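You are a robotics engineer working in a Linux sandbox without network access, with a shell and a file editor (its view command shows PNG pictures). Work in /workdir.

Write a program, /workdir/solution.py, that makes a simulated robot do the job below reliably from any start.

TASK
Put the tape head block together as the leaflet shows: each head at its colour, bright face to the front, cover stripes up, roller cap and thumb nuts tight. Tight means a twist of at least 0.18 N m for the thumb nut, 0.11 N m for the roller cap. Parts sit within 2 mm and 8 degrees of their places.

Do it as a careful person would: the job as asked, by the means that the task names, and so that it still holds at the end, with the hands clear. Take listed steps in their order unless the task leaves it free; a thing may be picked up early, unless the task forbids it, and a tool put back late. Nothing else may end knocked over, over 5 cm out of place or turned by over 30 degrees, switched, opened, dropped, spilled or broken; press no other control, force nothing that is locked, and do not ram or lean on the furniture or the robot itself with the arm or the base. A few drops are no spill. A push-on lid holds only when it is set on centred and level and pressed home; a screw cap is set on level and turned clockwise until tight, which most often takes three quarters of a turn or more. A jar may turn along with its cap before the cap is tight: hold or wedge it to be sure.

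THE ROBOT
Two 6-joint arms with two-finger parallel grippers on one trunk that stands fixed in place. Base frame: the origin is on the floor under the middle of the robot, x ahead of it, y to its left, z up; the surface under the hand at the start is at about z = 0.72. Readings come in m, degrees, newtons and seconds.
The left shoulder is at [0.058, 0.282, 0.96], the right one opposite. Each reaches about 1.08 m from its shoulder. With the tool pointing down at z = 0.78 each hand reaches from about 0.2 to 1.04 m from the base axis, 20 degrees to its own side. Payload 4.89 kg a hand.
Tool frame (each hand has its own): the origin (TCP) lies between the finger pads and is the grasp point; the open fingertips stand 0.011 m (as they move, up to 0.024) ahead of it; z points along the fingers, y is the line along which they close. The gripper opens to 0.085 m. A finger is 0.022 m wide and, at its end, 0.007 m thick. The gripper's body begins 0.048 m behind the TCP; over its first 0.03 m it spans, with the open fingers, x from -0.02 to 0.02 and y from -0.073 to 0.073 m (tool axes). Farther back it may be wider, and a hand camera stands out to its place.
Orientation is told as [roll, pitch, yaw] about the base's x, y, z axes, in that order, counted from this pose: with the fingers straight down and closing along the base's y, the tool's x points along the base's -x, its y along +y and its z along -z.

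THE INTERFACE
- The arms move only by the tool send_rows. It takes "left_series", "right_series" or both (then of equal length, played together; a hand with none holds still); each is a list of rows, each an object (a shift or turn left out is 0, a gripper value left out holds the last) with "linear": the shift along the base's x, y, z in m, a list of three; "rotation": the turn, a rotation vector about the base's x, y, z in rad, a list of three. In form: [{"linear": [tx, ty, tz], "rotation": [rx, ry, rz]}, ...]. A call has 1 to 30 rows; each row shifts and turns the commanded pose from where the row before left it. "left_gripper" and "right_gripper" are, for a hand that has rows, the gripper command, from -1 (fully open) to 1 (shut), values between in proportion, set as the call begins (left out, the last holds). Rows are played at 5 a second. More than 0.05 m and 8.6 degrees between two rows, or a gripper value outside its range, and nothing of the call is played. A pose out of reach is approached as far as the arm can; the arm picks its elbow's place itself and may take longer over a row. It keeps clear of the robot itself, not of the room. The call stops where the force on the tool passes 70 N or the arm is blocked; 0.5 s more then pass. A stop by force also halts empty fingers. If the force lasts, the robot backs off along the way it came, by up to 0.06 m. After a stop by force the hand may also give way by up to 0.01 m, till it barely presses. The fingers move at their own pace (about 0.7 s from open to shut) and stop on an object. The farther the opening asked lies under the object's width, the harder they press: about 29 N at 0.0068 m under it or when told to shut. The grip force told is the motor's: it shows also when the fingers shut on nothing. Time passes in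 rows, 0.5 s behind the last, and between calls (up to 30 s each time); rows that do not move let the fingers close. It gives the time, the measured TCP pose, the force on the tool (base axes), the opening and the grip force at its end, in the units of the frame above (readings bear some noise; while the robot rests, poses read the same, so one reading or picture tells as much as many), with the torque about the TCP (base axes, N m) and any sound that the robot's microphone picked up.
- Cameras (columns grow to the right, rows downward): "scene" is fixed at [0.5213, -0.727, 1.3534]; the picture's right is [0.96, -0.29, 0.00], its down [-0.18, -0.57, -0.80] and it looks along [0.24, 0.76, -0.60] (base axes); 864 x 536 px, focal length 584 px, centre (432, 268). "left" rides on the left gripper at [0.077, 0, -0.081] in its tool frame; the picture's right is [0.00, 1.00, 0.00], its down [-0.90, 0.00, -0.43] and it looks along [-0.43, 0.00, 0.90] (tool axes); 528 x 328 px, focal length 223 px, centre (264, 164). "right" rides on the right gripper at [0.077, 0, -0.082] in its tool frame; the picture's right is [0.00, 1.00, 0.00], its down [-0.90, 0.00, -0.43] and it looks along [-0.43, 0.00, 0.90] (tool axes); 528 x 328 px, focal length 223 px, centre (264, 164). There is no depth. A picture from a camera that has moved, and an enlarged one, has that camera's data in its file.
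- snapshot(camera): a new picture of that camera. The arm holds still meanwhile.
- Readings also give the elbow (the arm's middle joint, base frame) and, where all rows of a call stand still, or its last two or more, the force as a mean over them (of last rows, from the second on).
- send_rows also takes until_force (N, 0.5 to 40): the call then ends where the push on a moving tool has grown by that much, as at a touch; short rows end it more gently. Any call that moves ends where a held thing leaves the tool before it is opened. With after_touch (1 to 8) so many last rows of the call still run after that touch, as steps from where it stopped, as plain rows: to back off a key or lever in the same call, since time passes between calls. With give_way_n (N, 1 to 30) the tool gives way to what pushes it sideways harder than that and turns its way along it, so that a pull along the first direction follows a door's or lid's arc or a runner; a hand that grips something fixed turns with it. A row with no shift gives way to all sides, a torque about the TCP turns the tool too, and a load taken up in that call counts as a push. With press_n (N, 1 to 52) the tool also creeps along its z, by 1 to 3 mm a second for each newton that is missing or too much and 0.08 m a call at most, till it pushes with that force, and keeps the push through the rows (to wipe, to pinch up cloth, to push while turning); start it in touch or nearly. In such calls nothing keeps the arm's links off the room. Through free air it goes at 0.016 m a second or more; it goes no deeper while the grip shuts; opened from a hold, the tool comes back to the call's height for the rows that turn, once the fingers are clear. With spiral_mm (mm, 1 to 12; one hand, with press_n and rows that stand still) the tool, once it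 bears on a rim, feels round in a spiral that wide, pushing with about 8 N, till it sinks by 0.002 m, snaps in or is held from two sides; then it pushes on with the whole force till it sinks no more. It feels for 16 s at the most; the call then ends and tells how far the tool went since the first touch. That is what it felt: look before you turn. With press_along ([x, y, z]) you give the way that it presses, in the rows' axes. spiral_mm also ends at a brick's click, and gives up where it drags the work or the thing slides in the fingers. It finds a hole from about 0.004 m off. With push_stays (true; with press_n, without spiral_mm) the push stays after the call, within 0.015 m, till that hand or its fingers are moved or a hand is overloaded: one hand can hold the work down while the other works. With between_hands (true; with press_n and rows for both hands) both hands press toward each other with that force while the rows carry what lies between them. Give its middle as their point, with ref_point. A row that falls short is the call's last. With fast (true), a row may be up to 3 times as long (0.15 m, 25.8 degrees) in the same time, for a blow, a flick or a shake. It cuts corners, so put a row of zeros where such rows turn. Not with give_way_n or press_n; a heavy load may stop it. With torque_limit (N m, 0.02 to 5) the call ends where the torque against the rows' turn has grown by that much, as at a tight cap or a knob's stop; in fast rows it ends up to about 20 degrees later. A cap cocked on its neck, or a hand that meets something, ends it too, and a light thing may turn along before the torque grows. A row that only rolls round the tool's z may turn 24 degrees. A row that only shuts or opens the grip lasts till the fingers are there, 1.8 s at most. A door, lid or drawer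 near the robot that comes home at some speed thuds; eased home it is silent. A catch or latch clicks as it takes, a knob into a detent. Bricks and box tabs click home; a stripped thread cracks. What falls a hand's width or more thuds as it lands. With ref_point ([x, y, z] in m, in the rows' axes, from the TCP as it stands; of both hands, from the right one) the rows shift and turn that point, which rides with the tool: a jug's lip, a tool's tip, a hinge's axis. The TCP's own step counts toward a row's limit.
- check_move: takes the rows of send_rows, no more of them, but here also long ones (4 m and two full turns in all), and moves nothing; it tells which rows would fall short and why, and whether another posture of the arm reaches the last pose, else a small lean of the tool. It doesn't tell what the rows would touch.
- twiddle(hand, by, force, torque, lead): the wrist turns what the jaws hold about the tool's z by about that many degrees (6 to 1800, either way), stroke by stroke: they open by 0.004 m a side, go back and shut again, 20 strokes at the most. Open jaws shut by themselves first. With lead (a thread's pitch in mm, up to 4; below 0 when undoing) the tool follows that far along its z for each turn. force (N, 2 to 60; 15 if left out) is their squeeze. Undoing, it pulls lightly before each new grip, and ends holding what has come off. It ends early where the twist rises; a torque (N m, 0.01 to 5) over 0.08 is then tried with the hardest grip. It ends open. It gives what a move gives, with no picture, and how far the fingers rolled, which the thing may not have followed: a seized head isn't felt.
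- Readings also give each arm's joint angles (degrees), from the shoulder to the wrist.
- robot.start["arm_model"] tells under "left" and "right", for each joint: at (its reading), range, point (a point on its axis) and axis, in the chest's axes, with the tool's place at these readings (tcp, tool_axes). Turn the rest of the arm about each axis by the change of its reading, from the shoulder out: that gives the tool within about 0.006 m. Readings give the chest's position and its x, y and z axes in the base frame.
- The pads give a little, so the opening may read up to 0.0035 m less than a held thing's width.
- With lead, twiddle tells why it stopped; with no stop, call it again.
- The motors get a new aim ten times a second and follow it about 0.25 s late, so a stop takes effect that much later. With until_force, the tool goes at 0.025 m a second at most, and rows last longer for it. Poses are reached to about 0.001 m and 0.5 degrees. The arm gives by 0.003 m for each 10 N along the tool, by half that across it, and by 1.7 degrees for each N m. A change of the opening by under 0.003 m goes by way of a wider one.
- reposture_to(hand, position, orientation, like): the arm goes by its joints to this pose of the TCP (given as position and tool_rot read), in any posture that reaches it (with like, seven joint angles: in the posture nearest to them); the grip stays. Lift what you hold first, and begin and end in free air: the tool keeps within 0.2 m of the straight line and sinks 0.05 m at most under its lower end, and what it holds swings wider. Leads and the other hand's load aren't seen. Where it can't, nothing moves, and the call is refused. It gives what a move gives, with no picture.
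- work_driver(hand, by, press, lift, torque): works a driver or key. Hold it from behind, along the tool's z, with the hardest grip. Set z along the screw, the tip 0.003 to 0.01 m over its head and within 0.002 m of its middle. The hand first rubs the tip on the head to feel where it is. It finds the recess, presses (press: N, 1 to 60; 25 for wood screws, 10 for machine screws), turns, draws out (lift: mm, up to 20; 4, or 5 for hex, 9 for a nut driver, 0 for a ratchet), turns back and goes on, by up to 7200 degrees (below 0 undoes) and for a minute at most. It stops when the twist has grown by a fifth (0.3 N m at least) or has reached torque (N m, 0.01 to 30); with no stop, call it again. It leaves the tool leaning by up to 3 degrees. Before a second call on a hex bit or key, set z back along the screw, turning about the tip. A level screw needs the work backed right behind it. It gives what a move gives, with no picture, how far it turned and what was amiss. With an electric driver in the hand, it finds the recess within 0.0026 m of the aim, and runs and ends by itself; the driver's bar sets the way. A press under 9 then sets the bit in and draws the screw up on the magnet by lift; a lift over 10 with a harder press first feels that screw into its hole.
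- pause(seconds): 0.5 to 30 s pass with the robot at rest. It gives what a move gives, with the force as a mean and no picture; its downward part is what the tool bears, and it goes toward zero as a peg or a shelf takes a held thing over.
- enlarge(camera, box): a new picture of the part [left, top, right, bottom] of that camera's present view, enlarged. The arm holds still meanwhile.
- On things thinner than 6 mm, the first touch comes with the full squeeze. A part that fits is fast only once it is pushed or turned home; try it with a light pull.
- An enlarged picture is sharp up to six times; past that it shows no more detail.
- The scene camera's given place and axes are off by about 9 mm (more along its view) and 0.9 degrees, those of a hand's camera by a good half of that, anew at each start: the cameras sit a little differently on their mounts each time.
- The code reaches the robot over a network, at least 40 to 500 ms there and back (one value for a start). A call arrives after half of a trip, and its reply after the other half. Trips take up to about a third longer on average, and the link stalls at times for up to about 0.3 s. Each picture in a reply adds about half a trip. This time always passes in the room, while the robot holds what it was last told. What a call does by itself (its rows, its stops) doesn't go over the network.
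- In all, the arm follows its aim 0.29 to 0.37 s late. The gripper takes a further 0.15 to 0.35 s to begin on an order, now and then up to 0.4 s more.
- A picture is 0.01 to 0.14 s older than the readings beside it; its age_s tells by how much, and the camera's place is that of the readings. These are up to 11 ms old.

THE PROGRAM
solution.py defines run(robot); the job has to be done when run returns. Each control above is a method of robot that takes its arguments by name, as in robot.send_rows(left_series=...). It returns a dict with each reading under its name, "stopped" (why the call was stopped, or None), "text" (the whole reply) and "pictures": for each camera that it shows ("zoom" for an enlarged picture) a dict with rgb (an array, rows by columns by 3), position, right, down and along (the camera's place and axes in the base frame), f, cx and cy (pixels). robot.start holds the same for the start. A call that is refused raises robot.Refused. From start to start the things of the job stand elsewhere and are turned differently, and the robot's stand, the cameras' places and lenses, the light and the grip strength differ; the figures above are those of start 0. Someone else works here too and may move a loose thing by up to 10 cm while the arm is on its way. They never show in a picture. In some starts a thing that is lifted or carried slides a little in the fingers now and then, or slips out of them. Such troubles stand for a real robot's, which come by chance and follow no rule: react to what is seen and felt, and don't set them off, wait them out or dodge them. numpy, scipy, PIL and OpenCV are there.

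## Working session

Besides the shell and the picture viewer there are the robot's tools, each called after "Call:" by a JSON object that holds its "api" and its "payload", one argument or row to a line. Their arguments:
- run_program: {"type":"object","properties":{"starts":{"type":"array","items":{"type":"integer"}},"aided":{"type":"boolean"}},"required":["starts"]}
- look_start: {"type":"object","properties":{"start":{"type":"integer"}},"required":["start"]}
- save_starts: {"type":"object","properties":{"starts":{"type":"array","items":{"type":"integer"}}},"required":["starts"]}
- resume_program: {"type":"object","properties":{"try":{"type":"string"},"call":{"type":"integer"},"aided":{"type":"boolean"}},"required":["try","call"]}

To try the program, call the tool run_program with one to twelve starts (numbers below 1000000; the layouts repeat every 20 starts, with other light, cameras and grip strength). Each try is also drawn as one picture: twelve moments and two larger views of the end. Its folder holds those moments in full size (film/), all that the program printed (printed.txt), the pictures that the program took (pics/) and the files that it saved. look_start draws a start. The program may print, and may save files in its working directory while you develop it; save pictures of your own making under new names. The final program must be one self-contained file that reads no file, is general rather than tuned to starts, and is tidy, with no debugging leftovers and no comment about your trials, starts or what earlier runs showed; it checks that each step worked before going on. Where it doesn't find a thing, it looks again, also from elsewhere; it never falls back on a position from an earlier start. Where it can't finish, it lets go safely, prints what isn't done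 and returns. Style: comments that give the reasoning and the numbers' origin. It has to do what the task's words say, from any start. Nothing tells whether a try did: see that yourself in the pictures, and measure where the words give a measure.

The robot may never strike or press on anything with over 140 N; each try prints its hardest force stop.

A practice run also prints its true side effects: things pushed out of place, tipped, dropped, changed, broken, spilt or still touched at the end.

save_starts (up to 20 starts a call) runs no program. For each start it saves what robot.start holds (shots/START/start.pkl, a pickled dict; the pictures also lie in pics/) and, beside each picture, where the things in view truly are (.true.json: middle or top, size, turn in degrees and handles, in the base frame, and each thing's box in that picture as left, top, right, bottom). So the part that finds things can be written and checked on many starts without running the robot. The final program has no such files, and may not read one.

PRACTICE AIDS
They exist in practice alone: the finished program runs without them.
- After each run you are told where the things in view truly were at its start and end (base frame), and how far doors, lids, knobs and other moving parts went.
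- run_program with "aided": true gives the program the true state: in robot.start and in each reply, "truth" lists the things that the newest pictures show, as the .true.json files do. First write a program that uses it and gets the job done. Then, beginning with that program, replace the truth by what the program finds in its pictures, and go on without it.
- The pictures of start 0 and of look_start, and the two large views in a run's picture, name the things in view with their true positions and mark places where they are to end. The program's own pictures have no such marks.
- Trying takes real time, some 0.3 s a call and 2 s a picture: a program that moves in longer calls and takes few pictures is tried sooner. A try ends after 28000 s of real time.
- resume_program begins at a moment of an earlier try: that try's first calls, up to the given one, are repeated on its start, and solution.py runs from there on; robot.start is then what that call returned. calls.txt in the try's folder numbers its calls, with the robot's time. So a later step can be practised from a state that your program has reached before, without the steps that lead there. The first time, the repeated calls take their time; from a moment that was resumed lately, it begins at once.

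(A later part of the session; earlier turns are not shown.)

```bash
cd /workdir && ls -la . src dev runs | head -120 && wc -l src/*.py solution.py
```

```text
.:
total 100
drwxr-xr-x  8 agent agent  4096 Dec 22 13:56 .
drwxr-xr-x 22 root  root   4096 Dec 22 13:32 ..
drwxr-xr-x  3 agent agent  4096 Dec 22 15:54 dev
drwxr-xr-x  2 agent agent  4096 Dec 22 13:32 pics
drwxr-xr-x 28 agent agent  4096 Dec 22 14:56 runs
drwxr-xr-x 22 agent agent  4096 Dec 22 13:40 shots
-rw-r--r--  1 agent agent 66360 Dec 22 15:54 solution.py
drwxr-xr-x  2 agent agent  4096 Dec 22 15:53 src
drwxr-xr-x  3 agent agent  4096 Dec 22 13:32 start0

dev:
total 208
drwxr-xr-x 3 agent agent  4096 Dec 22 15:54 .
drwxr-xr-x 8 agent agent  4096 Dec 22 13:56 ..
-rw-r--r-- 1 agent agent  1201 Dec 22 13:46 ba0.py
-rw-r--r-- 1 agent agent  1490 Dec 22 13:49 ba1.py
-rw-r--r-- 1 agent agent  2839 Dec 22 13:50 base.py
-rw-r--r-- 1 agent agent   229 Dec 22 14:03 cache.py
-rw-r--r-- 1 agent agent  5604 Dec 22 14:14 exp1.py
-rw-r--r-- 1 agent agent  4721 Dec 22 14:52 exp2.py
-rw-r--r-- 1 agent agent   756 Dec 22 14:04 ld.py
-rw-r--r-- 1 agent agent  1225 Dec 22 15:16 ld7.py
-rw-r--r-- 1 agent agent  3704 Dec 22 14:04 lens005.pkl
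-rw-r--r-- 1 agent agent  2415 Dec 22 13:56 meas.py
-rw-r--r-- 1 agent agent   616 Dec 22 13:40 mont.py
drwxr-xr-x 2 agent agent  4096 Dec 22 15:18 old
-rw-r--r-- 1 agent agent   480 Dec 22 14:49 show.py
-rw-r--r-- 1 agent agent  2720 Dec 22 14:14 spy.py
-rw-r--r-- 1 agent agent   157 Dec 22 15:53 sub.py
-rw-r--r-- 1 agent agent   757 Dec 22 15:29 t_cal.py
-rw-r--r-- 1 agent agent  1042 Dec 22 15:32 t_cal2.py
-rw-r--r-- 1 agent agent  1463 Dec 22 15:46 t_fall.py
-rw-r--r-- 1 agent agent  1864 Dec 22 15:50 t_hand.py
-rw-r--r-- 1 agent agent  1635 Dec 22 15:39 t_insp.py
-rw-r--r-- 1 agent agent  2106 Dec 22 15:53 t_plan.py
-rw-r--r-- 1 agent agent  1562 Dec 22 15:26 t_rank.py
-rw-r--r-- 1 agent agent  1143 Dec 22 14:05 t_survey.py
-rw-r--r-- 1 agent agent   838 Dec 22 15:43 t_tile.py
-rw-r--r-- 1 agent agent  1096 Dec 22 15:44 t_tile2.py
-rw-r--r-- 1 agent agent  1122 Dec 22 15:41 t_tint.py
-rw-r--r-- 1 agent agent  1024 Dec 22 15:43 t_tune.py
-rw-r--r-- 1 agent agent  2058 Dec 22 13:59 t_vis.py
-rw-r--r-- 1 agent agent   445 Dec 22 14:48 tr.py
-rw-r--r-- 1 agent agent  1700 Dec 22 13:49 tri.py
-rw-r--r-- 1 agent agent 61734 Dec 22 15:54 vis.py
-rw-r--r-- 1 agent agent  3089 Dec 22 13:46 vis0.py
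-rw-r--r-- 1 agent agent  1906 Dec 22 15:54 wrap.py

runs:
total 112
drwxr-xr-x 28 agent agent 4096 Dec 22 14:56 .
drwxr-xr-x  8 agent agent 4096 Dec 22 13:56 ..
drwxr-xr-x  4 agent agent 4096 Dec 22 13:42 002_start19
drwxr-xr-x  4 agent agent 4096 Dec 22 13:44 003_start19
drwxr-xr-x  4 agent agent 4096 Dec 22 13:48 004_start19
drwxr-xr-x  4 agent agent 4096 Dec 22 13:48 004_start7
drwxr-xr-x  4 agent agent 4096 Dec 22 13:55 005_start11
drwxr-xr-x  4 agent agent 4096 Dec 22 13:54 005_start16
drwxr-xr-x  4 agent agent 4096 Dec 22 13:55 005_start17
drwxr-xr-x  4 agent agent 4096 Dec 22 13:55 005_start18
drwxr-xr-x  4 agent agent 4096 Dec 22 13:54 005_start21
drwxr-xr-x  4 agent agent 4096 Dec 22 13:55 005_start32
drwxr-xr-x  4 agent agent 4096 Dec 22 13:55 005_start5
drwxr-xr-x  4 agent agent 4096 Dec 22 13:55 005_start7
drwxr-xr-x  4 agent agent 4096 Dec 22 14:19 006_start11
drwxr-xr-x  4 agent agent 4096 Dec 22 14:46 006_start15
drwxr-xr-x  4 agent agent 4096 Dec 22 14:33 006_start6
drwxr-xr-x  4 agent agent 4096 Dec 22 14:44 006_start7
drwxr-xr-x  4 agent agent 4096 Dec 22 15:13 007_start1
drwxr-xr-x  4 agent agent 4096 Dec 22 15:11 007_start10
drwxr-xr-x  4 agent agent 4096 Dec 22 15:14 007_start12
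drwxr-xr-x  4 agent agent 4096 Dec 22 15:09 007_start13
drwxr-xr-x  4 agent agent 4096 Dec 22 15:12 007_start14
drwxr-xr-x  4 agent agent 4096 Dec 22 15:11 007_start2
drwxr-xr-x  4 agent agent 4096 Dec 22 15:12 007_start3
drwxr-xr-x  4 agent agent 4096 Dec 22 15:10 007_start4
drwxr-xr-x  4 agent agent 4096 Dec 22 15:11 007_start8
drwxr-xr-x  4 agent agent 4096 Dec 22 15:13 007_start9

src:
total 80
drwxr-xr-x 2 agent agent  4096 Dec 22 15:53 .
drwxr-xr-x 8 agent agent  4096 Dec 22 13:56 ..
-rw-r--r-- 1 agent agent 11338 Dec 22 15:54 a_models.py
-rw-r--r-- 1 agent agent 17462 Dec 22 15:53 b_vision.py
-rw-r--r-- 1 agent agent  9460 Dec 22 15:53 c_hand.py
-rw-r--r-- 1 agent agent  8237 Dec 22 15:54 d_plan.py
-rw-r--r-- 1 agent agent 15237 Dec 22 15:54 e_job.py
   257 src/a_models.py
   351 src/b_vision.py
   202 src/c_hand.py
   165 src/d_plan.py
   309 src/e_job.py
  1359 solution.py
  2643 total
```

```bash
cd /workdir && cat src/e_job.py
```

```text
# ------------------------------------------------------------------------------------------
# The job
# ------------------------------------------------------------------------------------------

ATTEMPTS = 14       # moves and setbacks for one seat; an upside-down part alone takes five
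TILE = np.array([95, 150, 0])       # the piece of table in one enlarged picture, less overlap


class Stuck(Exception):
    """There is no way to go on."""


class Job:
    """What is known about the table, and the steps that change it."""

    def __init__(self, robot):
        self.hand, self.idle = Hand(robot, "left"), Hand(robot, "right")
        self.plate = self.room = None
        self.loose = []             # parts that were seen and are not in the hand
        self.felt = []              # points where the fingers met something unseen
        self.done = []              # seats
        self.tight = None           # the seat whose part was last screwed tight

    def change_hands(self):
        self.hand.park()
        self.hand, self.idle = self.idle, self.hand

    def things(self):
        return self.loose + [seat.filled(self.plate) for seat in self.done]

    def missing(self, kinds):
        needed = Counter(seat.kind for seat in SEATS if seat.kind in kinds and seat not in self.done)
        return list(needed - Counter(part.kind for part in self.loose))

    def planner(self, part):
        others = [thing.points[::2] for thing in self.things() if thing is not part]
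        return Planner((self.hand, self.idle), self.plate, others + self.felt, self.room)

    # Looking

    def overlook_plate(self):
        """The plate's rough pose, from high up."""
        for x, y in ((730, 0), (650, 150), (820, -150), (820, 150), (650, -150)):
            plate = find_plate(self.hand.look_from(np.array([x, y, DECK]), 1.6, LOOKOUT, -30))
            if plate.quality > 0.6:
                return plate
        raise Stuck("the head plate is nowhere to be seen")

    def calibrate_camera(self):
        """Two heights, two leans and two turns of the hand separate the mount's six errors."""
        hand = self.hand
        for shift in (0, 25, -25):      # from elsewhere, glare falls on other places
            rough = self.overlook_plate()
            point = rough.centre + rough.turn @ [shift, 40, 0]
            views = [hand.look(point, 1.6)] + [hand.look_from(point, 1.6, *station) for station in (
                (905, 35, 0, 0, 10), (850, -30, 0, 0, -17), (850, 0, 80, 85),
                (850, 0, 110 * hand.sign), (850, 0, -80, -85))]
            self.plate = calibrate(views, rough)
            if self.plate.quality > 0.86:       # a single view that is mistaken costs more
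                return
        raise Stuck(f"the {hand.side} camera's views of the plate do not agree")

    def measure_plate(self):
        """The plate stands loose and creeps under the work, so it is measured for each part."""
        for _ in range(2):
            # From beside the labels, so that a held part does not hide them.
            aside = 110 if self.hand.load and self.hand.load.part.kind is COVER else 30
            point = self.plate.centre + self.plate.turn @ [0, 62, 0]
            view = self.hand.look_from(point, 1.8, TRANSIT + 30, 40, aside * self.hand.sign)
            plate = fit_plate(view, self.plate, 3)
            if plate.quality > 0.6:
                self.plate = plate
                return
            self.plate = self.overlook_plate()
        raise Setback("the plate's labels do not show clearly")

    def inspect(self, kind, around, span, fallen=True):
        """Measures a part from two sides and notes it among the loose ones."""
        views = [self.hand.look_from(around, 1.8 if kind is COVER else 5.5, LOOKOUT, 30, aside)
                 for aside in (-100, 100)]
        for view, thing in product(views, self.things()):
            if thing.kind.shape is kind.shape:
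                view.ignore(thing)
        part = identify(views, kind, around, span, fallen)
        # An empty head frame looks like a head that has sunk into the deck.
        if part and part.foot > (DECK if on_plate(self.plate, part.centre, -5) else TABLE) - (
                30 if kind is COVER else 5):
            for support in (TABLE, BOARD, RAILS):
                if abs(part.foot - support) < 3.5:
                    part = part.standing_at(at_height(part.centre, support))
            self.loose.append(part)

    def scan(self, tiles, kinds, known, fallen):
        """Rough sightings of these kinds on some tiles of the table, the likeliest first."""
        middle = tiles.mean(0)
        if middle[1] * self.hand.sign < -50:
            self.change_hands()
        self.hand.go_above(middle, LOOKOUT, -20)
        self.hand.set_fingers(85)       # out of the picture's middle
        small = list({kind.shape: kind for kind in kinds if kind is not COVER}.values())
        pictures = [(tile, 3.7, small) for tile in tiles if small]
        pictures += [(middle, 1.2, [COVER])] * (COVER in kinds)
        sightings = []
        for point, zoom, sought in pictures:
            view = self.hand.look(point, zoom)
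            for thing in known:
                view.ignore(thing)
            for _ in range(6):
                fits = [detect([view], kind, point, 320 / zoom, 15, fallen) for kind in sought]
                # A single picture of a part that may lean on something proves less.
                fits = [fit for fit in fits if fit.quality > (0.42 if fallen else 0.55)]
                if not fits:
                    break
                sightings.append((max(fits, key=lambda fit: evidence([view], fit)), view))
                view.ignore(sightings[-1][0])
                sought = [fit.kind for fit in fits]
        return sorted(sightings, key=lambda sighting: -sighting[0].quality)

    def hunt(self, kinds, around, fallen=True):
        """Searches the table, outwards from a place, until none of these kinds is missing.

        The table is covered twice by blocks of 3 x 3 tiles. The second set is shifted by half
        a tile, and also looks on top of the things that are known.
        """
        blocks, count = [], len(self.loose)
        for second, i, j in product((0, 1), range(-2, 3), range(-2, 3)):
            steps = np.array(list(product((-1, 0, 1), (-1, 0, 1), [0]))) + [3 * i, 3 * j, 0]
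            tiles = at_height(around[:3], DECK) + TILE * (steps + second / 2)
            tiles = tiles[(np.abs(tiles[:, 0] - 750) < 320) & (np.abs(tiles[:, 1]) < 600)]  # in reach
            if len(tiles):
                blocks.append((apart(tiles, around).min() + 330 * second, second, tiles))
        for _, second, tiles in sorted(blocks, key=lambda block: block[0]):
            sought = self.missing(kinds)
            if not sought:
                return
            shapes = {kind.shape for kind in (sought if second else set(KINDS) - {COVER})}
            known = [thing for thing in self.things() if thing.kind.shape in shapes]
            for sighting, view in self.scan(tiles, sought, known, fallen)[:4 + 4 * len(sought)]:
                pixel = view.project(sighting.centre)
                fresh = all(apart(view.on_level(pixel, part.centre[2]), part.centre) > 14
                            for part in self.loose[count:])
                if fresh and sighting.kind.shape in [kind.shape for kind in self.missing(kinds)]:
                    level = DECK if on_plate(self.plate, view.on_level(pixel, DECK + 8)) else TABLE
                    self.inspect(sighting.kind, view.on_level(pixel, level + 26), 24, fallen)

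    # Handling

    def pick(self, part, grip):
        """Takes a loose part. Returns it as the picture shows it, in the tool's frame."""
        if grip.hand is self.idle:
            self.change_hands()
        hand, size = self.hand, max(part.kind.shape.size)
        hand.travel(raised(grip.pose, 45), grip.width + SLACK)
        self.loose.remove(part)     # after any setback from here on, it is looked for anew
        seen = best_fit([hand.look(part.centre, 1 if part.kind is COVER else 3)], [part], 8)
        if seen.quality < 0.45:
            raise Setback("the part is no longer where it was")
        pose = carried(grip.pose, part, seen)
        hand.settle(raised(pose, 45), 0.8, size)
        if hand.feel(pose[2], 5):
            if hand.pose[2] > pose[2] + 1.5:
                tips = rectangle(16, grip.width + SLACK + 8, 5, z=fingertips(grip.width) - 3)[:, :3]
                self.felt.append(hand.pose[:3] + tips[np.abs(tips[:, 0]) < 7] @ hand.axes.T)
                raise Setback("the fingers met something on the way down")
            hand.move(raised(hand.aim, 1))
        hand.set_fingers(0)
        closed = hand.opening
        if abs(closed - grip.width) > 5:    # the pads give by up to 3.5
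            hand.set_fingers(grip.width + SLACK)
            raise Setback(f"the fingers closed to {closed:.0f} mm instead of {grip.width:.0f}")
        hand.load, self.felt = grip, []
        held = self.in_fingers(replace(seen, centre=(seen.centre - hand.pose[:3]) @ hand.axes * [1, 0, 1],
                                       turn=axes_of(pose).T @ seen.turn))
        if hand.feel(hand.pose[2] + 12, 10):    # far more than a part, less than the plate weighs
            self.let_go()
            raise Setback("the part does not come up")
        return held

    def in_fingers(self, held):
        """Measures a held part anew; both poses are in the tool's frame."""
        hand = self.hand
        view = hand.look(hand.pose[:3] + hand.axes @ held.centre, 1 if held.kind is COVER else 3)
        seen = refine([view], replace(held, centre=hand.pose[:3] + hand.axes @ held.centre,
                                      turn=hand.axes @ held.turn))
        return replace(held, centre=(seen.centre - hand.pose[:3]) @ hand.axes, quality=seen.quality)

    def let_go(self):
        width, self.hand.load = self.hand.load.width, None
        self.hand.set_fingers(width + SLACK)

    def set_down(self, move):
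        """Lowers the held part onto the table by feel, as it may hang askew or lower."""
        self.hand.travel(raised(move.pose, 50))
        if not self.hand.feel(move.pose[2] - 12, 3):
            raise Setback("the table is not felt under the part")
        self.let_go()
        self.inspect(move.goal.kind, move.goal.centre, 16)

    def insert(self, move, held, seat):
        """Brings the held part over its seat and lowers it by feel."""
        hand, before = self.hand, self.plate
        self.measure_plate()
        pose, goal = carried(move.pose, before, self.plate), seat.filled(self.plate)
        hand.travel(at_height(pose, TRANSIT))
        now = self.in_fingers(held)
        # Two pictures of a firm hold agree to 0.8 mm. One camera cannot tell a slide downwards
        # from one forwards, so a part that has slid is set down and gripped anew.
        if np.linalg.norm(now.centre - held.centre) > 1.4 or now.quality < 0.6 * held.quality:
            raise Setback("the part has shifted in the fingers")
        pose[:3] = goal.centre + UP * seat.thread - axes_of(pose) @ now.centre
        above = raised(pose, seat.entry + 5 - seat.foot - seat.thread)
        hand.move(above)
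        hand.settle(above, 0.45, max(seat.kind.shape.size))
        hand.feel(pose[2] - 3, 4)
        # The plate slides at 15 N. Heights are felt to 0.4 mm, and a part on a rim is 2 higher.
        if hand.pose[2] > pose[2] + 1.2:
            hand.press(10, spiral_mm=3)
        else:
            hand.press(6 if seat.thread else 10)
        if hand.pose[2] > pose[2] + 3:
            raise Setback(f"the part stays {hand.pose[2] - pose[2]:.0f} mm above its seat")
        if seat.thread:
            self.screw(seat)
        else:
            self.let_go()
        self.inspect(seat.kind, goal.centre, 6, fallen=False)

    def screw(self, seat):
        """Turns the part down until it takes 1.4 times the twist that the task asks for."""
        self.hand.load = self.tight = None
        for _ in range(4):      # 1800 degrees are five turns, the most for one call
            if "torque asked for" in self.hand.twiddle(1800, 1.4 * seat.kind.twist):
                self.tight = seat
                return

    # The order of work

    def step(self, seat):
        """Does the next move towards filling a seat; tells whether it is filled."""
        grip = self.hand.load
        if grip:
            self.set_down(self.detour(grip.part, seat, grip))
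        self.hunt([seat.kind], self.hand.pose)
        if self.missing([seat.kind]):
            raise Stuck(f"a {seat.kind.name} is nowhere to be seen")
        place = seat.filled(self.plate).centre
        part = min((part for part in self.loose if part.kind is seat.kind),
                   key=lambda part: apart(part.centre, place))
        if apart(part.centre, place) < 8 and not seat.holds(self.plate, part):
            self.measure_plate()
        if seat.holds(self.plate, part) and (not seat.thread or self.tight is seat):
            self.loose.remove(part)
            return True
        move = self.planner(part).to_seat(part, seat)
        if move:
            self.insert(move, self.pick(part, move.grip), seat)
        else:
            move = self.planner(part).tip(part) or self.detour(part, seat)
            self.pick(part, move.grip)
            self.set_down(move)
        return False

    def detour(self, part, seat, grip=None):
        move = self.planner(part).aside(part, seat, grip)
        if not move:
            raise Stuck(f"no way was found to bring the {part.kind.name} to its seat")
        return move

    def fill(self, seat):
        for _ in range(ATTEMPTS):
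            try:
                if self.step(seat):
                    self.done.append(seat)
                    print(f"{seat.kind.name}: in place" + " and tight" * bool(seat.thread))
                    return
            except Setback as setback:
                print(f"{seat.kind.name}: {setback}")
        raise Stuck(f"the {seat.kind.name} does not go into its seat")

    def assemble(self):
        # The heads and rollers are laid out to the left, the fixings to the right.
        for seats, y in ((SEATS[6:], -290), (SEATS[:6], 340)):
            self.change_hands()
            self.calibrate_camera()
            self.room = self.room or bare_table(
                self.hand.look_from(np.array([560, 0, TABLE]), 1, LOOKOUT), self.plate)
            self.hunt([seat.kind for seat in seats], np.array([770, y, TABLE]), fallen=False)
        for seat in SEATS:
            self.fill(seat)

    def finish(self):
        """Lowers whatever is still held until it rests, and takes the hand away."""
        if self.hand.load:
            self.hand.feel(TABLE, 3)
            self.let_go()
        self.hand.park()


def run(robot):
    job = Job(robot)
    for phase in (job.assemble, job.finish):
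        try:
            phase()
        except (Stuck, Setback, robot.Refused) as reason:
            print(f"Stopped: {reason}.")
    undone = [seat.kind.name for seat in SEATS if seat not in job.done]
    print("Not done: " + ", ".join(undone) if undone else "The tape head block is complete.")
```

```bash
cd /workdir && cat src/c_hand.py src/d_plan.py
```

```text
# ------------------------------------------------------------------------------------------
# Hands. A tool pose is (x, y, z, yaw, lean, roll). The lean is a turn about the line along
# which the fingers close, so an upright part can be gripped at any lean.
# ------------------------------------------------------------------------------------------

CAMERA = np.array([76.8, 0.0, -81.5])       # in the tool frame, as the task gives it
CAMERA_AXES = np.array([[0, 1, 0], [-0.903, 0, -0.43], [-0.43, 0, 0.903]]).T
PICTURE = np.array([528, 328])
TRANSIT = DECK + 102    # the longest part hangs 40 under the TCP and clears the studs by 14
LOOKOUT = TABLE + 310   # the fingertips pass over the leaflet, which stands 266 high


class Setback(Exception):
    """A step did not go as it should; the text says what was seen or felt."""


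def tool_pose(place, yaw, lean=0.0):
    return np.r_[place[:3], yaw, lean, 0.0]


def axes_of(pose):
    return turned(z=pose[3]) @ turned(y=pose[4]) @ turned(x=pose[5]) * [-1, 1, -1]


def at_height(pose, z):
    return np.r_[pose[:2], z, pose[3:]]


def raised(pose, by):
    return at_height(pose, pose[2] + by)


def carried(pose, before, after):
    """Where a tool pose ends if it goes along with a thing."""
    turn = after.turn @ before.turn.T
    angles = Rotation.from_matrix(turn @ axes_of(pose) * [-1, 1, -1]).as_euler("ZYX", degrees=True)
    return np.r_[after.centre + turn @ (pose[:3] - before.centre), angles]


def fingertips(opening):
    """How far the tips stand ahead of the TCP: 24 shut and 11 open, on an arc between."""
    return 24 - 13 * (opening / 85) ** 2.5


class Hand:
    """One arm with its gripper and camera."""

    def __init__(self, robot, side):
        self.robot, self.side = robot, side
        self.sign = 1 if side == "left" else -1
        self.shoulder = np.array([60.0, 420.0 * self.sign, 960.0])  # on the first joint's axis
        self.load = None                # the grip in which it holds a part
        self.read(robot.start)
        self.aim = self.pose.copy()     # rows count from the commanded pose, which is not told
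        picture = robot.start["pictures"][side]
        self.focal = picture["f"]
        offset = 1000 * np.asarray(picture["position"]) - self.pose[:3] - self.axes @ CAMERA
        self.lens = Lens(offset * [1, 1, 0])

    def read(self, reply):
        self.pose = self.unwound(np.r_[1000 * np.array(reply[self.side + "_position"]),
                                       reply[self.side + "_tool_rot"][::-1]])
        self.axes = axes_of(self.pose)
        self.opening = 1000 * reply[self.side + "_opening"]

    def arm(self, pose):
        """The arm's heading, its stretch and the turn of its last joint at a tool pose.

        The link lengths are those of the robot's arm model: the wrist's axes cross 242 behind
        the TCP, 134.5 beside the plane of the arm and 100 from the forearm's end.
        """
        x, _, z = axes_of(pose).T
        wrist = pose[:3] - 242 * z - self.shoulder
        heading = np.arctan2(wrist[1], wrist[0]) + self.sign * np.arcsin(
            134.5 / max(np.hypot(*wrist[:2]), 134.5))
        link = np.cross(z, [-np.sin(heading), np.cos(heading), 0])
        link /= np.linalg.norm(link)
        end = wrist - 100 * link
        stretch = np.hypot(end[:2] @ [np.cos(heading), np.sin(heading)], end[2])
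        turn = np.arctan2(z @ np.cross(link, x), -link @ x)
        return np.degrees(heading), stretch, np.degrees(turn)

    def unwound(self, pose):
        """The same pose with its yaw counted the way that the last joint has to turn."""
        heading, _, turn = self.arm(pose)
        return np.r_[pose[:3], heading + turn + wrap(pose[3] - heading - turn), pose[4:]]

    def strain(self, pose, margin=8):
        """How awkward a pose is: about 0 to 30, or infinite if the arm should not go there.

        The arm is straight at 817 mm and its last joint ends at 175 degrees. A tool that leans
        far out of the arm's plane lines up two wrist joints, and the arm may then change its
        posture. Least strain means: fingers down, camera towards the robot, on the own side.
        """
        heading, stretch, turn = self.arm(pose)
        askew = abs(pose[4] * np.sin(np.radians(pose[3] - heading)))
        across = -self.sign * pose[1]
        if stretch > 817 - margin or abs(turn) > 175 - margin or askew > 35 or across > 330:
            return np.inf
        return (turn / 50) ** 2 + (abs(pose[4]) + askew) / 3 + max(across, 0) / 50

    def drawn_in(self, pose, by):
        inward = (self.shoulder - pose[:3])[:2]
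        return np.r_[pose[:2] + by * inward / np.linalg.norm(inward), pose[2:]]

    def rows(self, goals):
        rows = []
        for goal in goals:
            change = self.unwound(goal) - self.aim
            # A row may be 50 mm and 8.6 degrees long.
            count = int(max(np.linalg.norm(change[:3]) / 45, np.linalg.norm(change[3:]) / 8)) + 1
            for _ in range(count):
                before, self.aim = self.aim, self.aim + change / count
                turn = Rotation.from_matrix(axes_of(self.aim) @ axes_of(before).T)
                rows.append({"linear": (change[:3] / count / 1000).tolist(),
                             "rotation": turn.as_rotvec().tolist()})
        return rows

    def send(self, goals, rest=0, opening=None, **options):
        """Plays rows through the goals; returns why the robot stopped early, if it did."""
        rows = self.rows(goals) + [{"linear": [0, 0, 0]}] * rest
        if opening is not None:
            options[self.side + "_gripper"] = float(1 - opening / 42.5)
        stopped = None
        while rows and not stopped:
            reply = self.robot.send_rows(**{self.side + "_series": rows[:30]}, **options)
            del rows[:30]
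            self.read(reply)
            stopped = reply["stopped"] or ("out of reach" in reply["text"] and "out of reach")
        if stopped or "press_n" in options:
            self.aim = self.pose.copy()
        if self.load and (self.opening < 6 or "left the tool" in str(stopped)):
            self.load = None
            raise Setback("the part has slipped out of the fingers")
        return stopped

    def move(self, *goals, opening=None):
        stopped = self.send(goals, 2, opening)
        if stopped:
            raise Setback(f"the {self.side} arm stopped: {stopped}")

    def feel(self, z, force):
        """Goes slowly to a height; tells whether something stopped the hand on the way."""
        return bool(self.send([raised(self.aim, z - self.pose[2])], until_force=force))

    def press(self, force, **options):
        self.send([], 5, press_n=force, press_along=[0, 0, -1], **options)

    def set_fingers(self, opening):
        self.send([], 1, opening)

    def twiddle(self, by, torque):
        """Turns what the fingers hold along a thread of 1 mm pitch; returns why that ended."""
        reply = self.robot.twiddle(hand=self.side, by=by, torque=torque, lead=float(np.sign(by)))
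        self.read(reply)
        self.aim = self.pose.copy()
        return reply["stopped"] or ""

    def travel(self, goal, opening=None):
        """Goes up, across above everything on the table, and down to the goal."""
        start, end = (at_height(p, max(p[2], TRANSIT)) for p in (self.aim, self.unwound(goal)))
        # A leaning tool that turns needs more reach on the way than at either end.
        direct = np.isfinite([self.strain(pose, 2) for pose in np.linspace(start, end, 12)]).all()
        detour = [] if direct else [self.drawn_in(pose, 150) for pose in (start, end)]
        self.move(start, *detour, end, goal, opening=opening)

    def settle(self, goal, tolerance, size):
        """Works off the millimetre or two of play in the joints, for a part of this size."""
        for _ in range(3):
            miss = self.unwound(goal) - self.pose
            if max(np.hypot(*miss[:2]), size / 2 * np.radians(np.abs(miss[3:5]).max())) < tolerance:
                return
            self.move(self.aim + miss)

    def park(self):
        """Clear of the work, of the other arm and of its camera's view."""
        self.travel(tool_pose([480, 520 * self.sign, 1000], 0))

    def look(self, point, zoom):
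        """An enlarged picture around a point."""
        seen = ((point[:3] - self.pose[:3]) @ self.axes - CAMERA) @ CAMERA_AXES
        half = PICTURE / 2 / zoom
        middle = np.clip(PICTURE / 2 + self.focal * seen[:2] / seen[2], half, PICTURE - half)
        box = np.rint(np.r_[middle - half, middle + half]).tolist()
        view = View(self.robot.enlarge(camera=self.side, box=box)["pictures"]["zoom"], self.lens)
        # The arm creeps on a little after a move, and the camera's place is the later reading.
        self.pose[:2] = (view.given_place - self.axes @ CAMERA)[:2]
        return view

    def go_above(self, point, height, ahead=0.0, aside=0.0, yaw=0.0, lean=0.0):
        """Brings the camera over a point, or slantwise as near as the arm gets."""
        pose = at_height(tool_pose(point[:3] + turned(z=yaw) @ [ahead, aside, 0], yaw, lean), height)
        while self.arm(pose)[1] > 795:
            pose = self.drawn_in(pose, 10)
            pose[4] -= 1.5 * np.cos(np.radians(yaw))    # keeps the point in the picture
        self.travel(pose)

    def look_from(self, point, zoom, *station):
        self.go_above(point, *station)
        return self.look(point, zoom)


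# ------------------------------------------------------------------------------------------
# Planning: which hand takes a part, how, and where to
# ------------------------------------------------------------------------------------------

PAD = 11.0          # half a finger's width
SLACK = 10.0        # the fingers open this much wider than the part
YAWS = range(-180, 180, 15)
# A quarter turn of the lean stands a part up. The range is lopsided, since beyond -35 degrees
# the camera would come down to the table.
TIP_LEANS = (55, -35)
CRASH = 1000.0      # the cost of a pose in which the gripper would touch something


@dataclass(frozen=True, eq=False)
class Grip:
    hand: Hand
    part: Thing
    pose: np.ndarray
    width: float
    cost: float


@dataclass(frozen=True, eq=False)
class Move:
    grip: Grip
    goal: Thing
    cost: float

    @property
    def pose(self):
        return carried(self.grip.pose, self.grip.part, self.goal)


def cheapest(moves):
    return min((move for move in moves if move), key=lambda move: move.cost, default=None)


def gripper_boxes(width):
    """The gripper around a part, as the low and high corners of boxes in the tool's x, |y|, z."""
    tip, pad, opened = fingertips(width), width / 2, (width + SLACK) / 2
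    return np.array([((-PAD, pad, tip - 18), (PAD, opened + 8, tip)),       # pads
                     ((-13, pad, tip - 37), (13, opened + 15, tip - 18)),   # fingers
                     ((-20, pad, -78), (20, opened + 40, tip - 39)),        # knuckles
                     ((-45, -45, -290), (45, 45, -75)),                     # body and wrist
                     ((30, -28, -115), (110, 28, -50))])                    # camera


def ways_to_hold(part):
    """Tool yaws and widths for a level part, each with a cost for not using its proper sides."""
    size = part.kind.shape.size
    if part.looks_round:
        return [(yaw, size[0], 0) for yaw in YAWS]
    return [(bearing(axis) + quarter, size[k], 15 * (k > 0)) for k, axis in enumerate(part.turn.T)
            for quarter in (-90, 90) if abs(axis[2]) < 0.5 and size[k] + SLACK < 85]


def grip_pose(part, yaw, lean, width, bare, ups=(UP,)):
    """The tool pose that leaves so much of the part bare below the pads, for each way up."""
    corner = PAD * (np.cos(np.radians(lean)) + abs(np.sin(np.radians(lean))))
    pad = part.centre + sum(up * (((part.points - part.centre) @ up).min() + bare + corner)
                            for up in ups)
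    along = axes_of(tool_pose(pad, yaw, lean))[:, 2]
    return tool_pose(pad - (fingertips(width) - PAD) * along, yaw, lean)


class Planner:
    """Plans the moves of one part among the plate and other things, given as arrays of points."""

    def __init__(self, hands, plate, others, room):
        self.hands, self.plate, self.room = hands, plate, room
        self.tops = np.vstack([plate.placed(FIXTURES)[0]] + others)
        # The hand comes from above, so all that is below a thing is in the way too. The points
        # begin 2 lower, because heights need less margin than places.
        points = np.vstack([self.tops - UP * drop for drop in range(2, 80, 7)])
        self.obstacles = points[points[:, 2] > TABLE]

    def cost(self, hand, pose, width):
        strain = max(hand.strain(pose), hand.strain(at_height(pose, TRANSIT)))
        strain += 2 * self.hands.index(hand)        # the first one is at work already
        near = self.obstacles[apart(self.obstacles, pose) < 160]
        if strain == np.inf or not len(near):
            return strain
        points = (near - pose[:3]) @ axes_of(pose)
        points[:, 1] = np.abs(points[:, 1])
        gap = min(np.maximum(low - points, points - high).max(1).min()
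                  for low, high in gripper_boxes(width))
        return strain + 20 * max(3 - gap, 0) + CRASH * (gap < 0.5)

    def grips(self, part, leans, bare):
        grips = []
        for (yaw, width, extra), lean in product(ways_to_hold(part), leans):
            pose = grip_pose(part, yaw, lean, width, bare)
            grips += [Grip(hand, part, pose, width, extra + self.cost(hand, pose, width))
                      for hand in self.hands]
        return [grip for grip in grips if grip.cost < np.inf]

    def carry(self, grips, goals):
        """The cheapest move with one of the grips to one of the goals."""
        best = None
        for grip in sorted(grips, key=lambda grip: grip.cost):
            for goal in goals if not best or grip.cost < best.cost else ():
                cost = self.cost(grip.hand, carried(grip.pose, grip.part, goal), grip.width)
                best = cheapest([best, cost < CRASH and Move(grip, goal, grip.cost + cost)])
        return best

    def to_seat(self, part, seat):
        """The move into the seat, if the part is upright and one hand reaches both places."""
        if part.tilt > 5:
            return None
        part, goal, shape = part.levelled(), seat.filled(self.plate), part.kind.shape
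        # A leaning tool reaches farther, but screwing needs the tool along the thread.
        grips = self.grips(part, (0,) if seat.thread else (0, -13, -26, 15), shape.bare)
        grips = [grip for grip in grips if grip.cost < CRASH]
        if not shape.period:    # a round part: only the best yaw of each hand and lean matters
            goal = replace(goal, turn=part.turn)
            grips.sort(key=lambda grip: -grip.cost)
            grips = {(grip.hand, grip.pose[4]): grip for grip in grips}.values()
        yaws = np.arange(0, 360, shape.period) if shape.period else YAWS
        return self.carry(grips, [goal.nudged([0, 0, 0, 0, 0, yaw]) for yaw in yaws])

    def tip(self, part):
        """A quarter turn towards upright, if the part lies on a bare piece of the table."""
        if part.kind is COVER or self.room(part.centre[:2]) < 25 or part.foot > TABLE + 3:
            return None
        part, moves = part.levelled(), []
        for (yaw, width, _), (first, last) in product(ways_to_hold(part), (TIP_LEANS, TIP_LEANS[::-1])):
            turn = (last - first) * turned(z=yaw)[:, 1]
            goal = part.nudged(np.r_[0, 0, 0, turn]).standing_at(at_height(part.centre, TABLE))
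            if goal.tilt < part.tilt - 45:
                pose = grip_pose(part, yaw, first, width, 1.5, (UP, turned(*turn)[2]))
                grips = [Grip(hand, part, pose, width, self.cost(hand, pose, width))
                         for hand in self.hands]
                moves.append(self.carry([grip for grip in grips if grip.cost < CRASH], [goal]))
        return cheapest(moves)

    def aside(self, part, seat, grip=None):
        """The move to a bare spot from which the part can be tipped or taken to its seat.

        A part that is hemmed in gets the least bad grip; the hand then feels its way down.
        """
        part = part.levelled()
        heights = {1.0, max(min(7, part.centre[2] - part.foot - 3), 1.0)}  # 7 clears a head frame
        grips = [grip] if grip else [replace(grip, cost=grip.cost + bare) for bare in heights
                                     for grip in self.grips(part, (0, -13, -26, 15), bare)]
        spots = np.array(list(product(range(460, 800, 30), range(-330, 331, 30), [TABLE])))
        # The roomier and the nearer to the middle of the table's front, the better.
        merit = np.minimum(self.room(spots[:, :2]), 70) - apart(spots, np.array([560, 0])) / 8
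        for spot in spots[np.argsort(-merit)[:60]]:
            goals = [part.nudged([0, 0, 0, 0, 0, yaw]).standing_at(spot) for yaw in YAWS]
            goals = [goal for goal in goals if self.is_free(goal)]
            moves = []
            for group in [goals] if part.looks_round else [[goal] for goal in goals]:
                onward = group and (self.to_seat(group[0], seat) or self.tip(group[0]))
                move = onward and self.carry(grips, group)
                moves.append(move and replace(move, cost=move.cost + onward.cost))
            if any(moves):
                return cheapest(moves)
        return None

    def is_free(self, goal):
        outline = goal.points[::8]
        return (self.room(outline[:, :2]).min() > 15
                and apart(outline[:, None], self.tops[::4]).min() > 30)
```

Call:
{"api": "run_program", "payload": {
  "starts": [1,3,16,17]
}}

```text
start 1: the program ran to its end; ended at 1062 s after 363 calls; force stops 0; side effects: none; picture: runs/008_start1/film.png
truly, at the start (base frame, m): head plate middle [0.715, 0.004, 0.758], turned -92.0 degrees; erase head middle [0.714, 0.21, 0.743], turned -4.0 degrees; record head middle [0.716, 0.349, 0.743], turned -64.0 degrees; playback head middle [0.722, 0.298, 0.743], turned -95.0 degrees; guide roller middle [0.653, 0.374, 0.741], turned -95.0 degrees; spacer pillar middle [0.58, -0.119, 0.736], turned -72.0 degrees; guide roller middle [0.648, 0.309, 0.741], turned -95.0 degrees; spacer pillar middle [0.79, -0.301, 0.736], turned 140.0 degrees; pinch roller middle [0.639, 0.223, 0.739], turned 31.0 degrees; head cover middle [0.723, -0.333, 0.744], turned -90.0 degrees; thumb nut middle [0.593, -0.309, 0.737], turned -26.0 degrees; thumb nut middle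 [0.609, -0.363, 0.737], turned -90.0 degrees; roller cap middle [0.662, -0.383, 0.737], turned 28.0 degrees; head parts board middle [0.667, -0.333, 0.731], turned -90.0 degrees; head parts board middle [0.682, 0.301, 0.725], turned -95.0 degrees; yellow jack plug middle [0.808, 0.339, 0.727], turned 180.0 degrees
truly, at the end (base frame, m): head plate middle [0.714, 0.004, 0.758], turned -91.0 degrees; erase head middle [0.734, 0.049, 0.761], turned -92.0 degrees; record head middle [0.732, 0.003, 0.761], turned -92.0 degrees; playback head middle [0.732, -0.043, 0.761], turned -92.0 degrees; guide roller middle [0.689, -0.123, 0.762], turned -124.0 degrees; spacer pillar middle [0.735, 0.091, 0.764], turned -27.0 degrees; guide roller middle [0.696, 0.132, 0.762], turned -109.0 degrees; spacer pillar middle [0.73, -0.084, 0.764], turned -176.0 degrees; pinch roller middle [0.67, -0.053, 0.76], turned 2.0 degrees; head cover middle [0.732, 0.003, 0.782], turned 88.0 degrees; thumb nut middle [0.735, 0.091, 0.792], turned -25.0 degrees; thumb nut middle [0.73, -0.085, 0.792], turned -111.0 degrees; roller cap middle [0.67, -0.053, 0.777], turned 59.0 degrees; head parts board middle [0.667, -0.333, 0.731], turned -90.0 degrees; head parts board middle [0.682, 0.301, 0.725], turned -95.0 degrees; yellow session lead middle [0.825, 0.475, 0.723]
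The tape head block is complete.

start 3: the program ran to its end; ended at 1430 s after 527 calls; force stops 0; side effects: none; picture: runs/008_start3/film.png
truly, at the start (base frame, m): head plate middle [0.754, 0.109, 0.758], turned 15.0 degrees; erase head middle [0.828, 0.27, 0.743], turned -90.0 degrees; record head middle [0.828, 0.41, 0.743], turned -90.0 degrees; playback head middle [0.828, 0.34, 0.743], turned -90.0 degrees; guide roller middle [0.753, 0.41, 0.741], turned -90.0 degrees; spacer pillar middle [0.875, -0.07, 0.736], turned -84.0 degrees; guide roller middle [0.753, 0.345, 0.741], turned -90.0 degrees; spacer pillar middle [0.897, -0.356, 0.736], turned 135.0 degrees; pinch roller middle [0.753, 0.272, 0.739], turned -90.0 degrees; head cover middle [0.844, -0.26, 0.744], turned -90.0 degrees; thumb nut middle [0.741, -0.22, 0.737], turned -139.0 degrees; thumb nut middle [0.73, -0.29, 0.737], turned -90.0 degrees; roller cap middle [0.792, -0.32, 0.737], turned 65.0 degrees; head parts board middle [0.788, 0.34, 0.725], turned -90.0 degrees; head parts board middle [0.788, -0.26, 0.731], turned -90.0 degrees; yellow jack plug middle [0.908, 0.389, 0.727], turned 180.0 degrees
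truly, at the end (base frame, m): head plate middle [0.754, 0.108, 0.758], turned 15.0 degrees; erase head middle [0.705, 0.114, 0.761], turned 15.0 degrees; record head middle [0.75, 0.125, 0.761], turned 15.0 degrees; playback head middle [0.793, 0.137, 0.761], turned 15.0 degrees; guide roller middle [0.883, 0.119, 0.762], turned -121.0 degrees; spacer pillar middle [0.664, 0.104, 0.764], turned -76.0 degrees; guide roller middle [0.636, 0.055, 0.762], turned -95.0 degrees; spacer pillar middle [0.835, 0.148, 0.764], turned 161.0 degrees; pinch roller middle [0.82, 0.082, 0.76], turned -150.0 degrees; head cover middle [0.748, 0.126, 0.782], turned -165.0 degrees; thumb nut middle [0.664, 0.104, 0.792], turned -141.0 degrees; thumb nut middle [0.834, 0.148, 0.792], turned -80.0 degrees; roller cap middle [0.821, 0.082, 0.777], turned 117.0 degrees
spacer pillar: the fingers met something on the way down
The tape head block is complete.

start 16: the program ran to its end; ended at 1569 s after 707 calls; force stops 0; side effects: none; picture: runs/008_start16/film.png
truly, at the start (base frame, m): head plate middle [0.745, -0.014, 0.758], turned -76.0 degrees; erase head middle [0.773, 0.215, 0.743], turned -94.0 degrees; record head middle [0.782, 0.355, 0.743], turned -94.0 degrees; playback head middle [0.777, 0.285, 0.743], turned -94.0 degrees; guide roller middle [0.707, 0.36, 0.741], turned -94.0 degrees; spacer pillar middle [0.626, -0.426, 0.728], turned -93.0 degrees; guide roller middle [0.69, 0.29, 0.741], turned 26.0 degrees; spacer pillar middle [0.618, -0.057, 0.736], turned -72.0 degrees; pinch roller middle [0.705, 0.209, 0.739], turned -44.0 degrees; head cover middle [0.791, -0.325, 0.744], turned -93.0 degrees; thumb nut middle [0.679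, -0.28, 0.737], turned -93.0 degrees; thumb nut middle [0.675, -0.35, 0.737], turned -93.0 degrees; roller cap middle [0.726, -0.392, 0.737], turned -93.0 degrees; head parts board middle [0.737, 0.288, 0.725], turned -94.0 degrees; head parts board middle [0.735, -0.323, 0.731], turned -93.0 degrees; yellow jack plug middle [0.858, 0.339, 0.727], turned 180.0 degrees
truly, at the end (base frame, m): head plate middle [0.744, -0.014, 0.758], turned -76.0 degrees; erase head middle [0.751, 0.035, 0.761], turned -76.0 degrees; record head middle [0.762, -0.009, 0.761], turned -75.0 degrees; playback head middle [0.773, -0.054, 0.761], turned -75.0 degrees; guide roller middle [0.755, -0.143, 0.762], turned -154.0 degrees; spacer pillar middle [0.784, -0.094, 0.764], turned -98.0 degrees; guide roller middle [0.691, 0.105, 0.762], turned 7.0 degrees; spacer pillar middle [0.74, 0.076, 0.764], turned -11.0 degrees; pinch roller middle [0.718, -0.081, 0.76], turned -45.0 degrees; head cover middle [0.762, -0.011, 0.782], turned 104.0 degrees; thumb nut middle [0.74, 0.076, 0.792], turned -76.0 degrees; thumb nut middle [0.784, -0.095, 0.792], turned -116.0 degrees; roller cap middle [0.717, -0.081, 0.777], turned -57.0 degrees; head parts board middle [0.735, -0.323, 0.731], turned -93.0 degrees; head parts board middle [0.737, 0.288, 0.725], turned -94.0 degrees
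spacer pillar: the part is no longer where it was
spacer pillar: the part is no longer where it was
spacer pillar: the part is no longer where it was
spacer pillar: the part is no longer where it was
spacer pillar: the part is no longer where it was
spacer pillar: the part is no longer where it was
The tape head block is complete.

start 17: the program ran to its end; ended at 1960 s after 844 calls; force stops 0; side effects: none; picture: runs/008_start17/film.png
truly, at the start (base frame, m): head plate middle [0.764, 0.041, 0.758], turned 76.0 degrees; erase head middle [0.695, 0.268, 0.743], turned -95.0 degrees; record head middle [0.706, 0.407, 0.743], turned -95.0 degrees; playback head middle [0.7, 0.337, 0.743], turned -95.0 degrees; guide roller middle [0.645, 0.393, 0.741], turned -62.0 degrees; spacer pillar middle [0.535, -0.301, 0.736], turned 42.0 degrees; guide roller middle [0.643, 0.347, 0.741], turned -78.0 degrees; spacer pillar middle [0.671, -0.408, 0.728], turned 3.0 degrees; pinch roller middle [0.62, 0.276, 0.739], turned -95.0 degrees; head cover middle [0.737, -0.257, 0.744], turned -85.0 degrees; thumb nut middle [0.62, -0.226, 0.737], turned -85.0 degrees; thumb nut middle [0.626, -0.296, 0.737], turned -85.0 degrees; roller cap middle [0.682, -0.332, 0.737], turned -85.0 degrees; head parts board middle [0.681, -0.262, 0.731], turned -85.0 degrees; head parts board middle [0.66, 0.341, 0.725], turned -95.0 degrees
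truly, at the end (base frame, m): head plate middle [0.763, 0.042, 0.758], turned 76.0 degrees; erase head middle [0.735, 0.002, 0.761], turned 76.0 degrees; record head middle [0.745, 0.047, 0.761], turned 76.0 degrees; playback head middle [0.756, 0.091, 0.761], turned 76.0 degrees; guide roller middle [0.816, 0.16, 0.762], turned -80.0 degrees; spacer pillar middle [0.724, -0.039, 0.764], turned 88.0 degrees; guide roller middle [0.753, -0.087, 0.762], turned -108.0 degrees; pinch roller middle [0.819, 0.087, 0.76], turned -111.0 degrees; head cover middle [0.745, 0.047, 0.782], turned 75.0 degrees; thumb nut middle [0.724, -0.039, 0.792], turned -89.0 degrees; thumb nut middle [0.72, -0.039, 0.806], turned 60.0 degrees; roller cap middle [0.819, 0.087, 0.777], turned -40.0 degrees; head parts board middle [0.66, 0.341, 0.725], turned -95.0 degrees; head parts board middle [0.683, -0.259, 0.731], turned -85.0 degrees; yellow session lead middle [0.825, 0.525, 0.723]; yellow jack plug middle [0.808, 0.389, 0.727], turned 180.0 degrees
erase head: the part stays 4 mm above its seat
playback head: the part has shifted in the fingers
guide roller: the part has slipped out of the fingers
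head cover: the part has slipped out of the fingers
head cover: the part has slipped out of the fingers
thumb nut: the part does not come up
thumb nut: the fingers met something on the way down
thumb nut: the part is no longer where it was
thumb nut: the part stays 5 mm above its seat
thumb nut: the part stays 5 mm above its seat
thumb nut: the part stays 4 mm above its seat
thumb nut: the part has slipped out of the fingers
thumb nut: the part stays 5 mm above its seat
thumb nut: the part stays 5 mm above its seat
thumb nut: the part has shifted in the fingers
thumb nut: the part stays 5 mm above its seat
Stopped: the thumb nut does not go into its seat.
Not done: thumb nut, thumb nut
```

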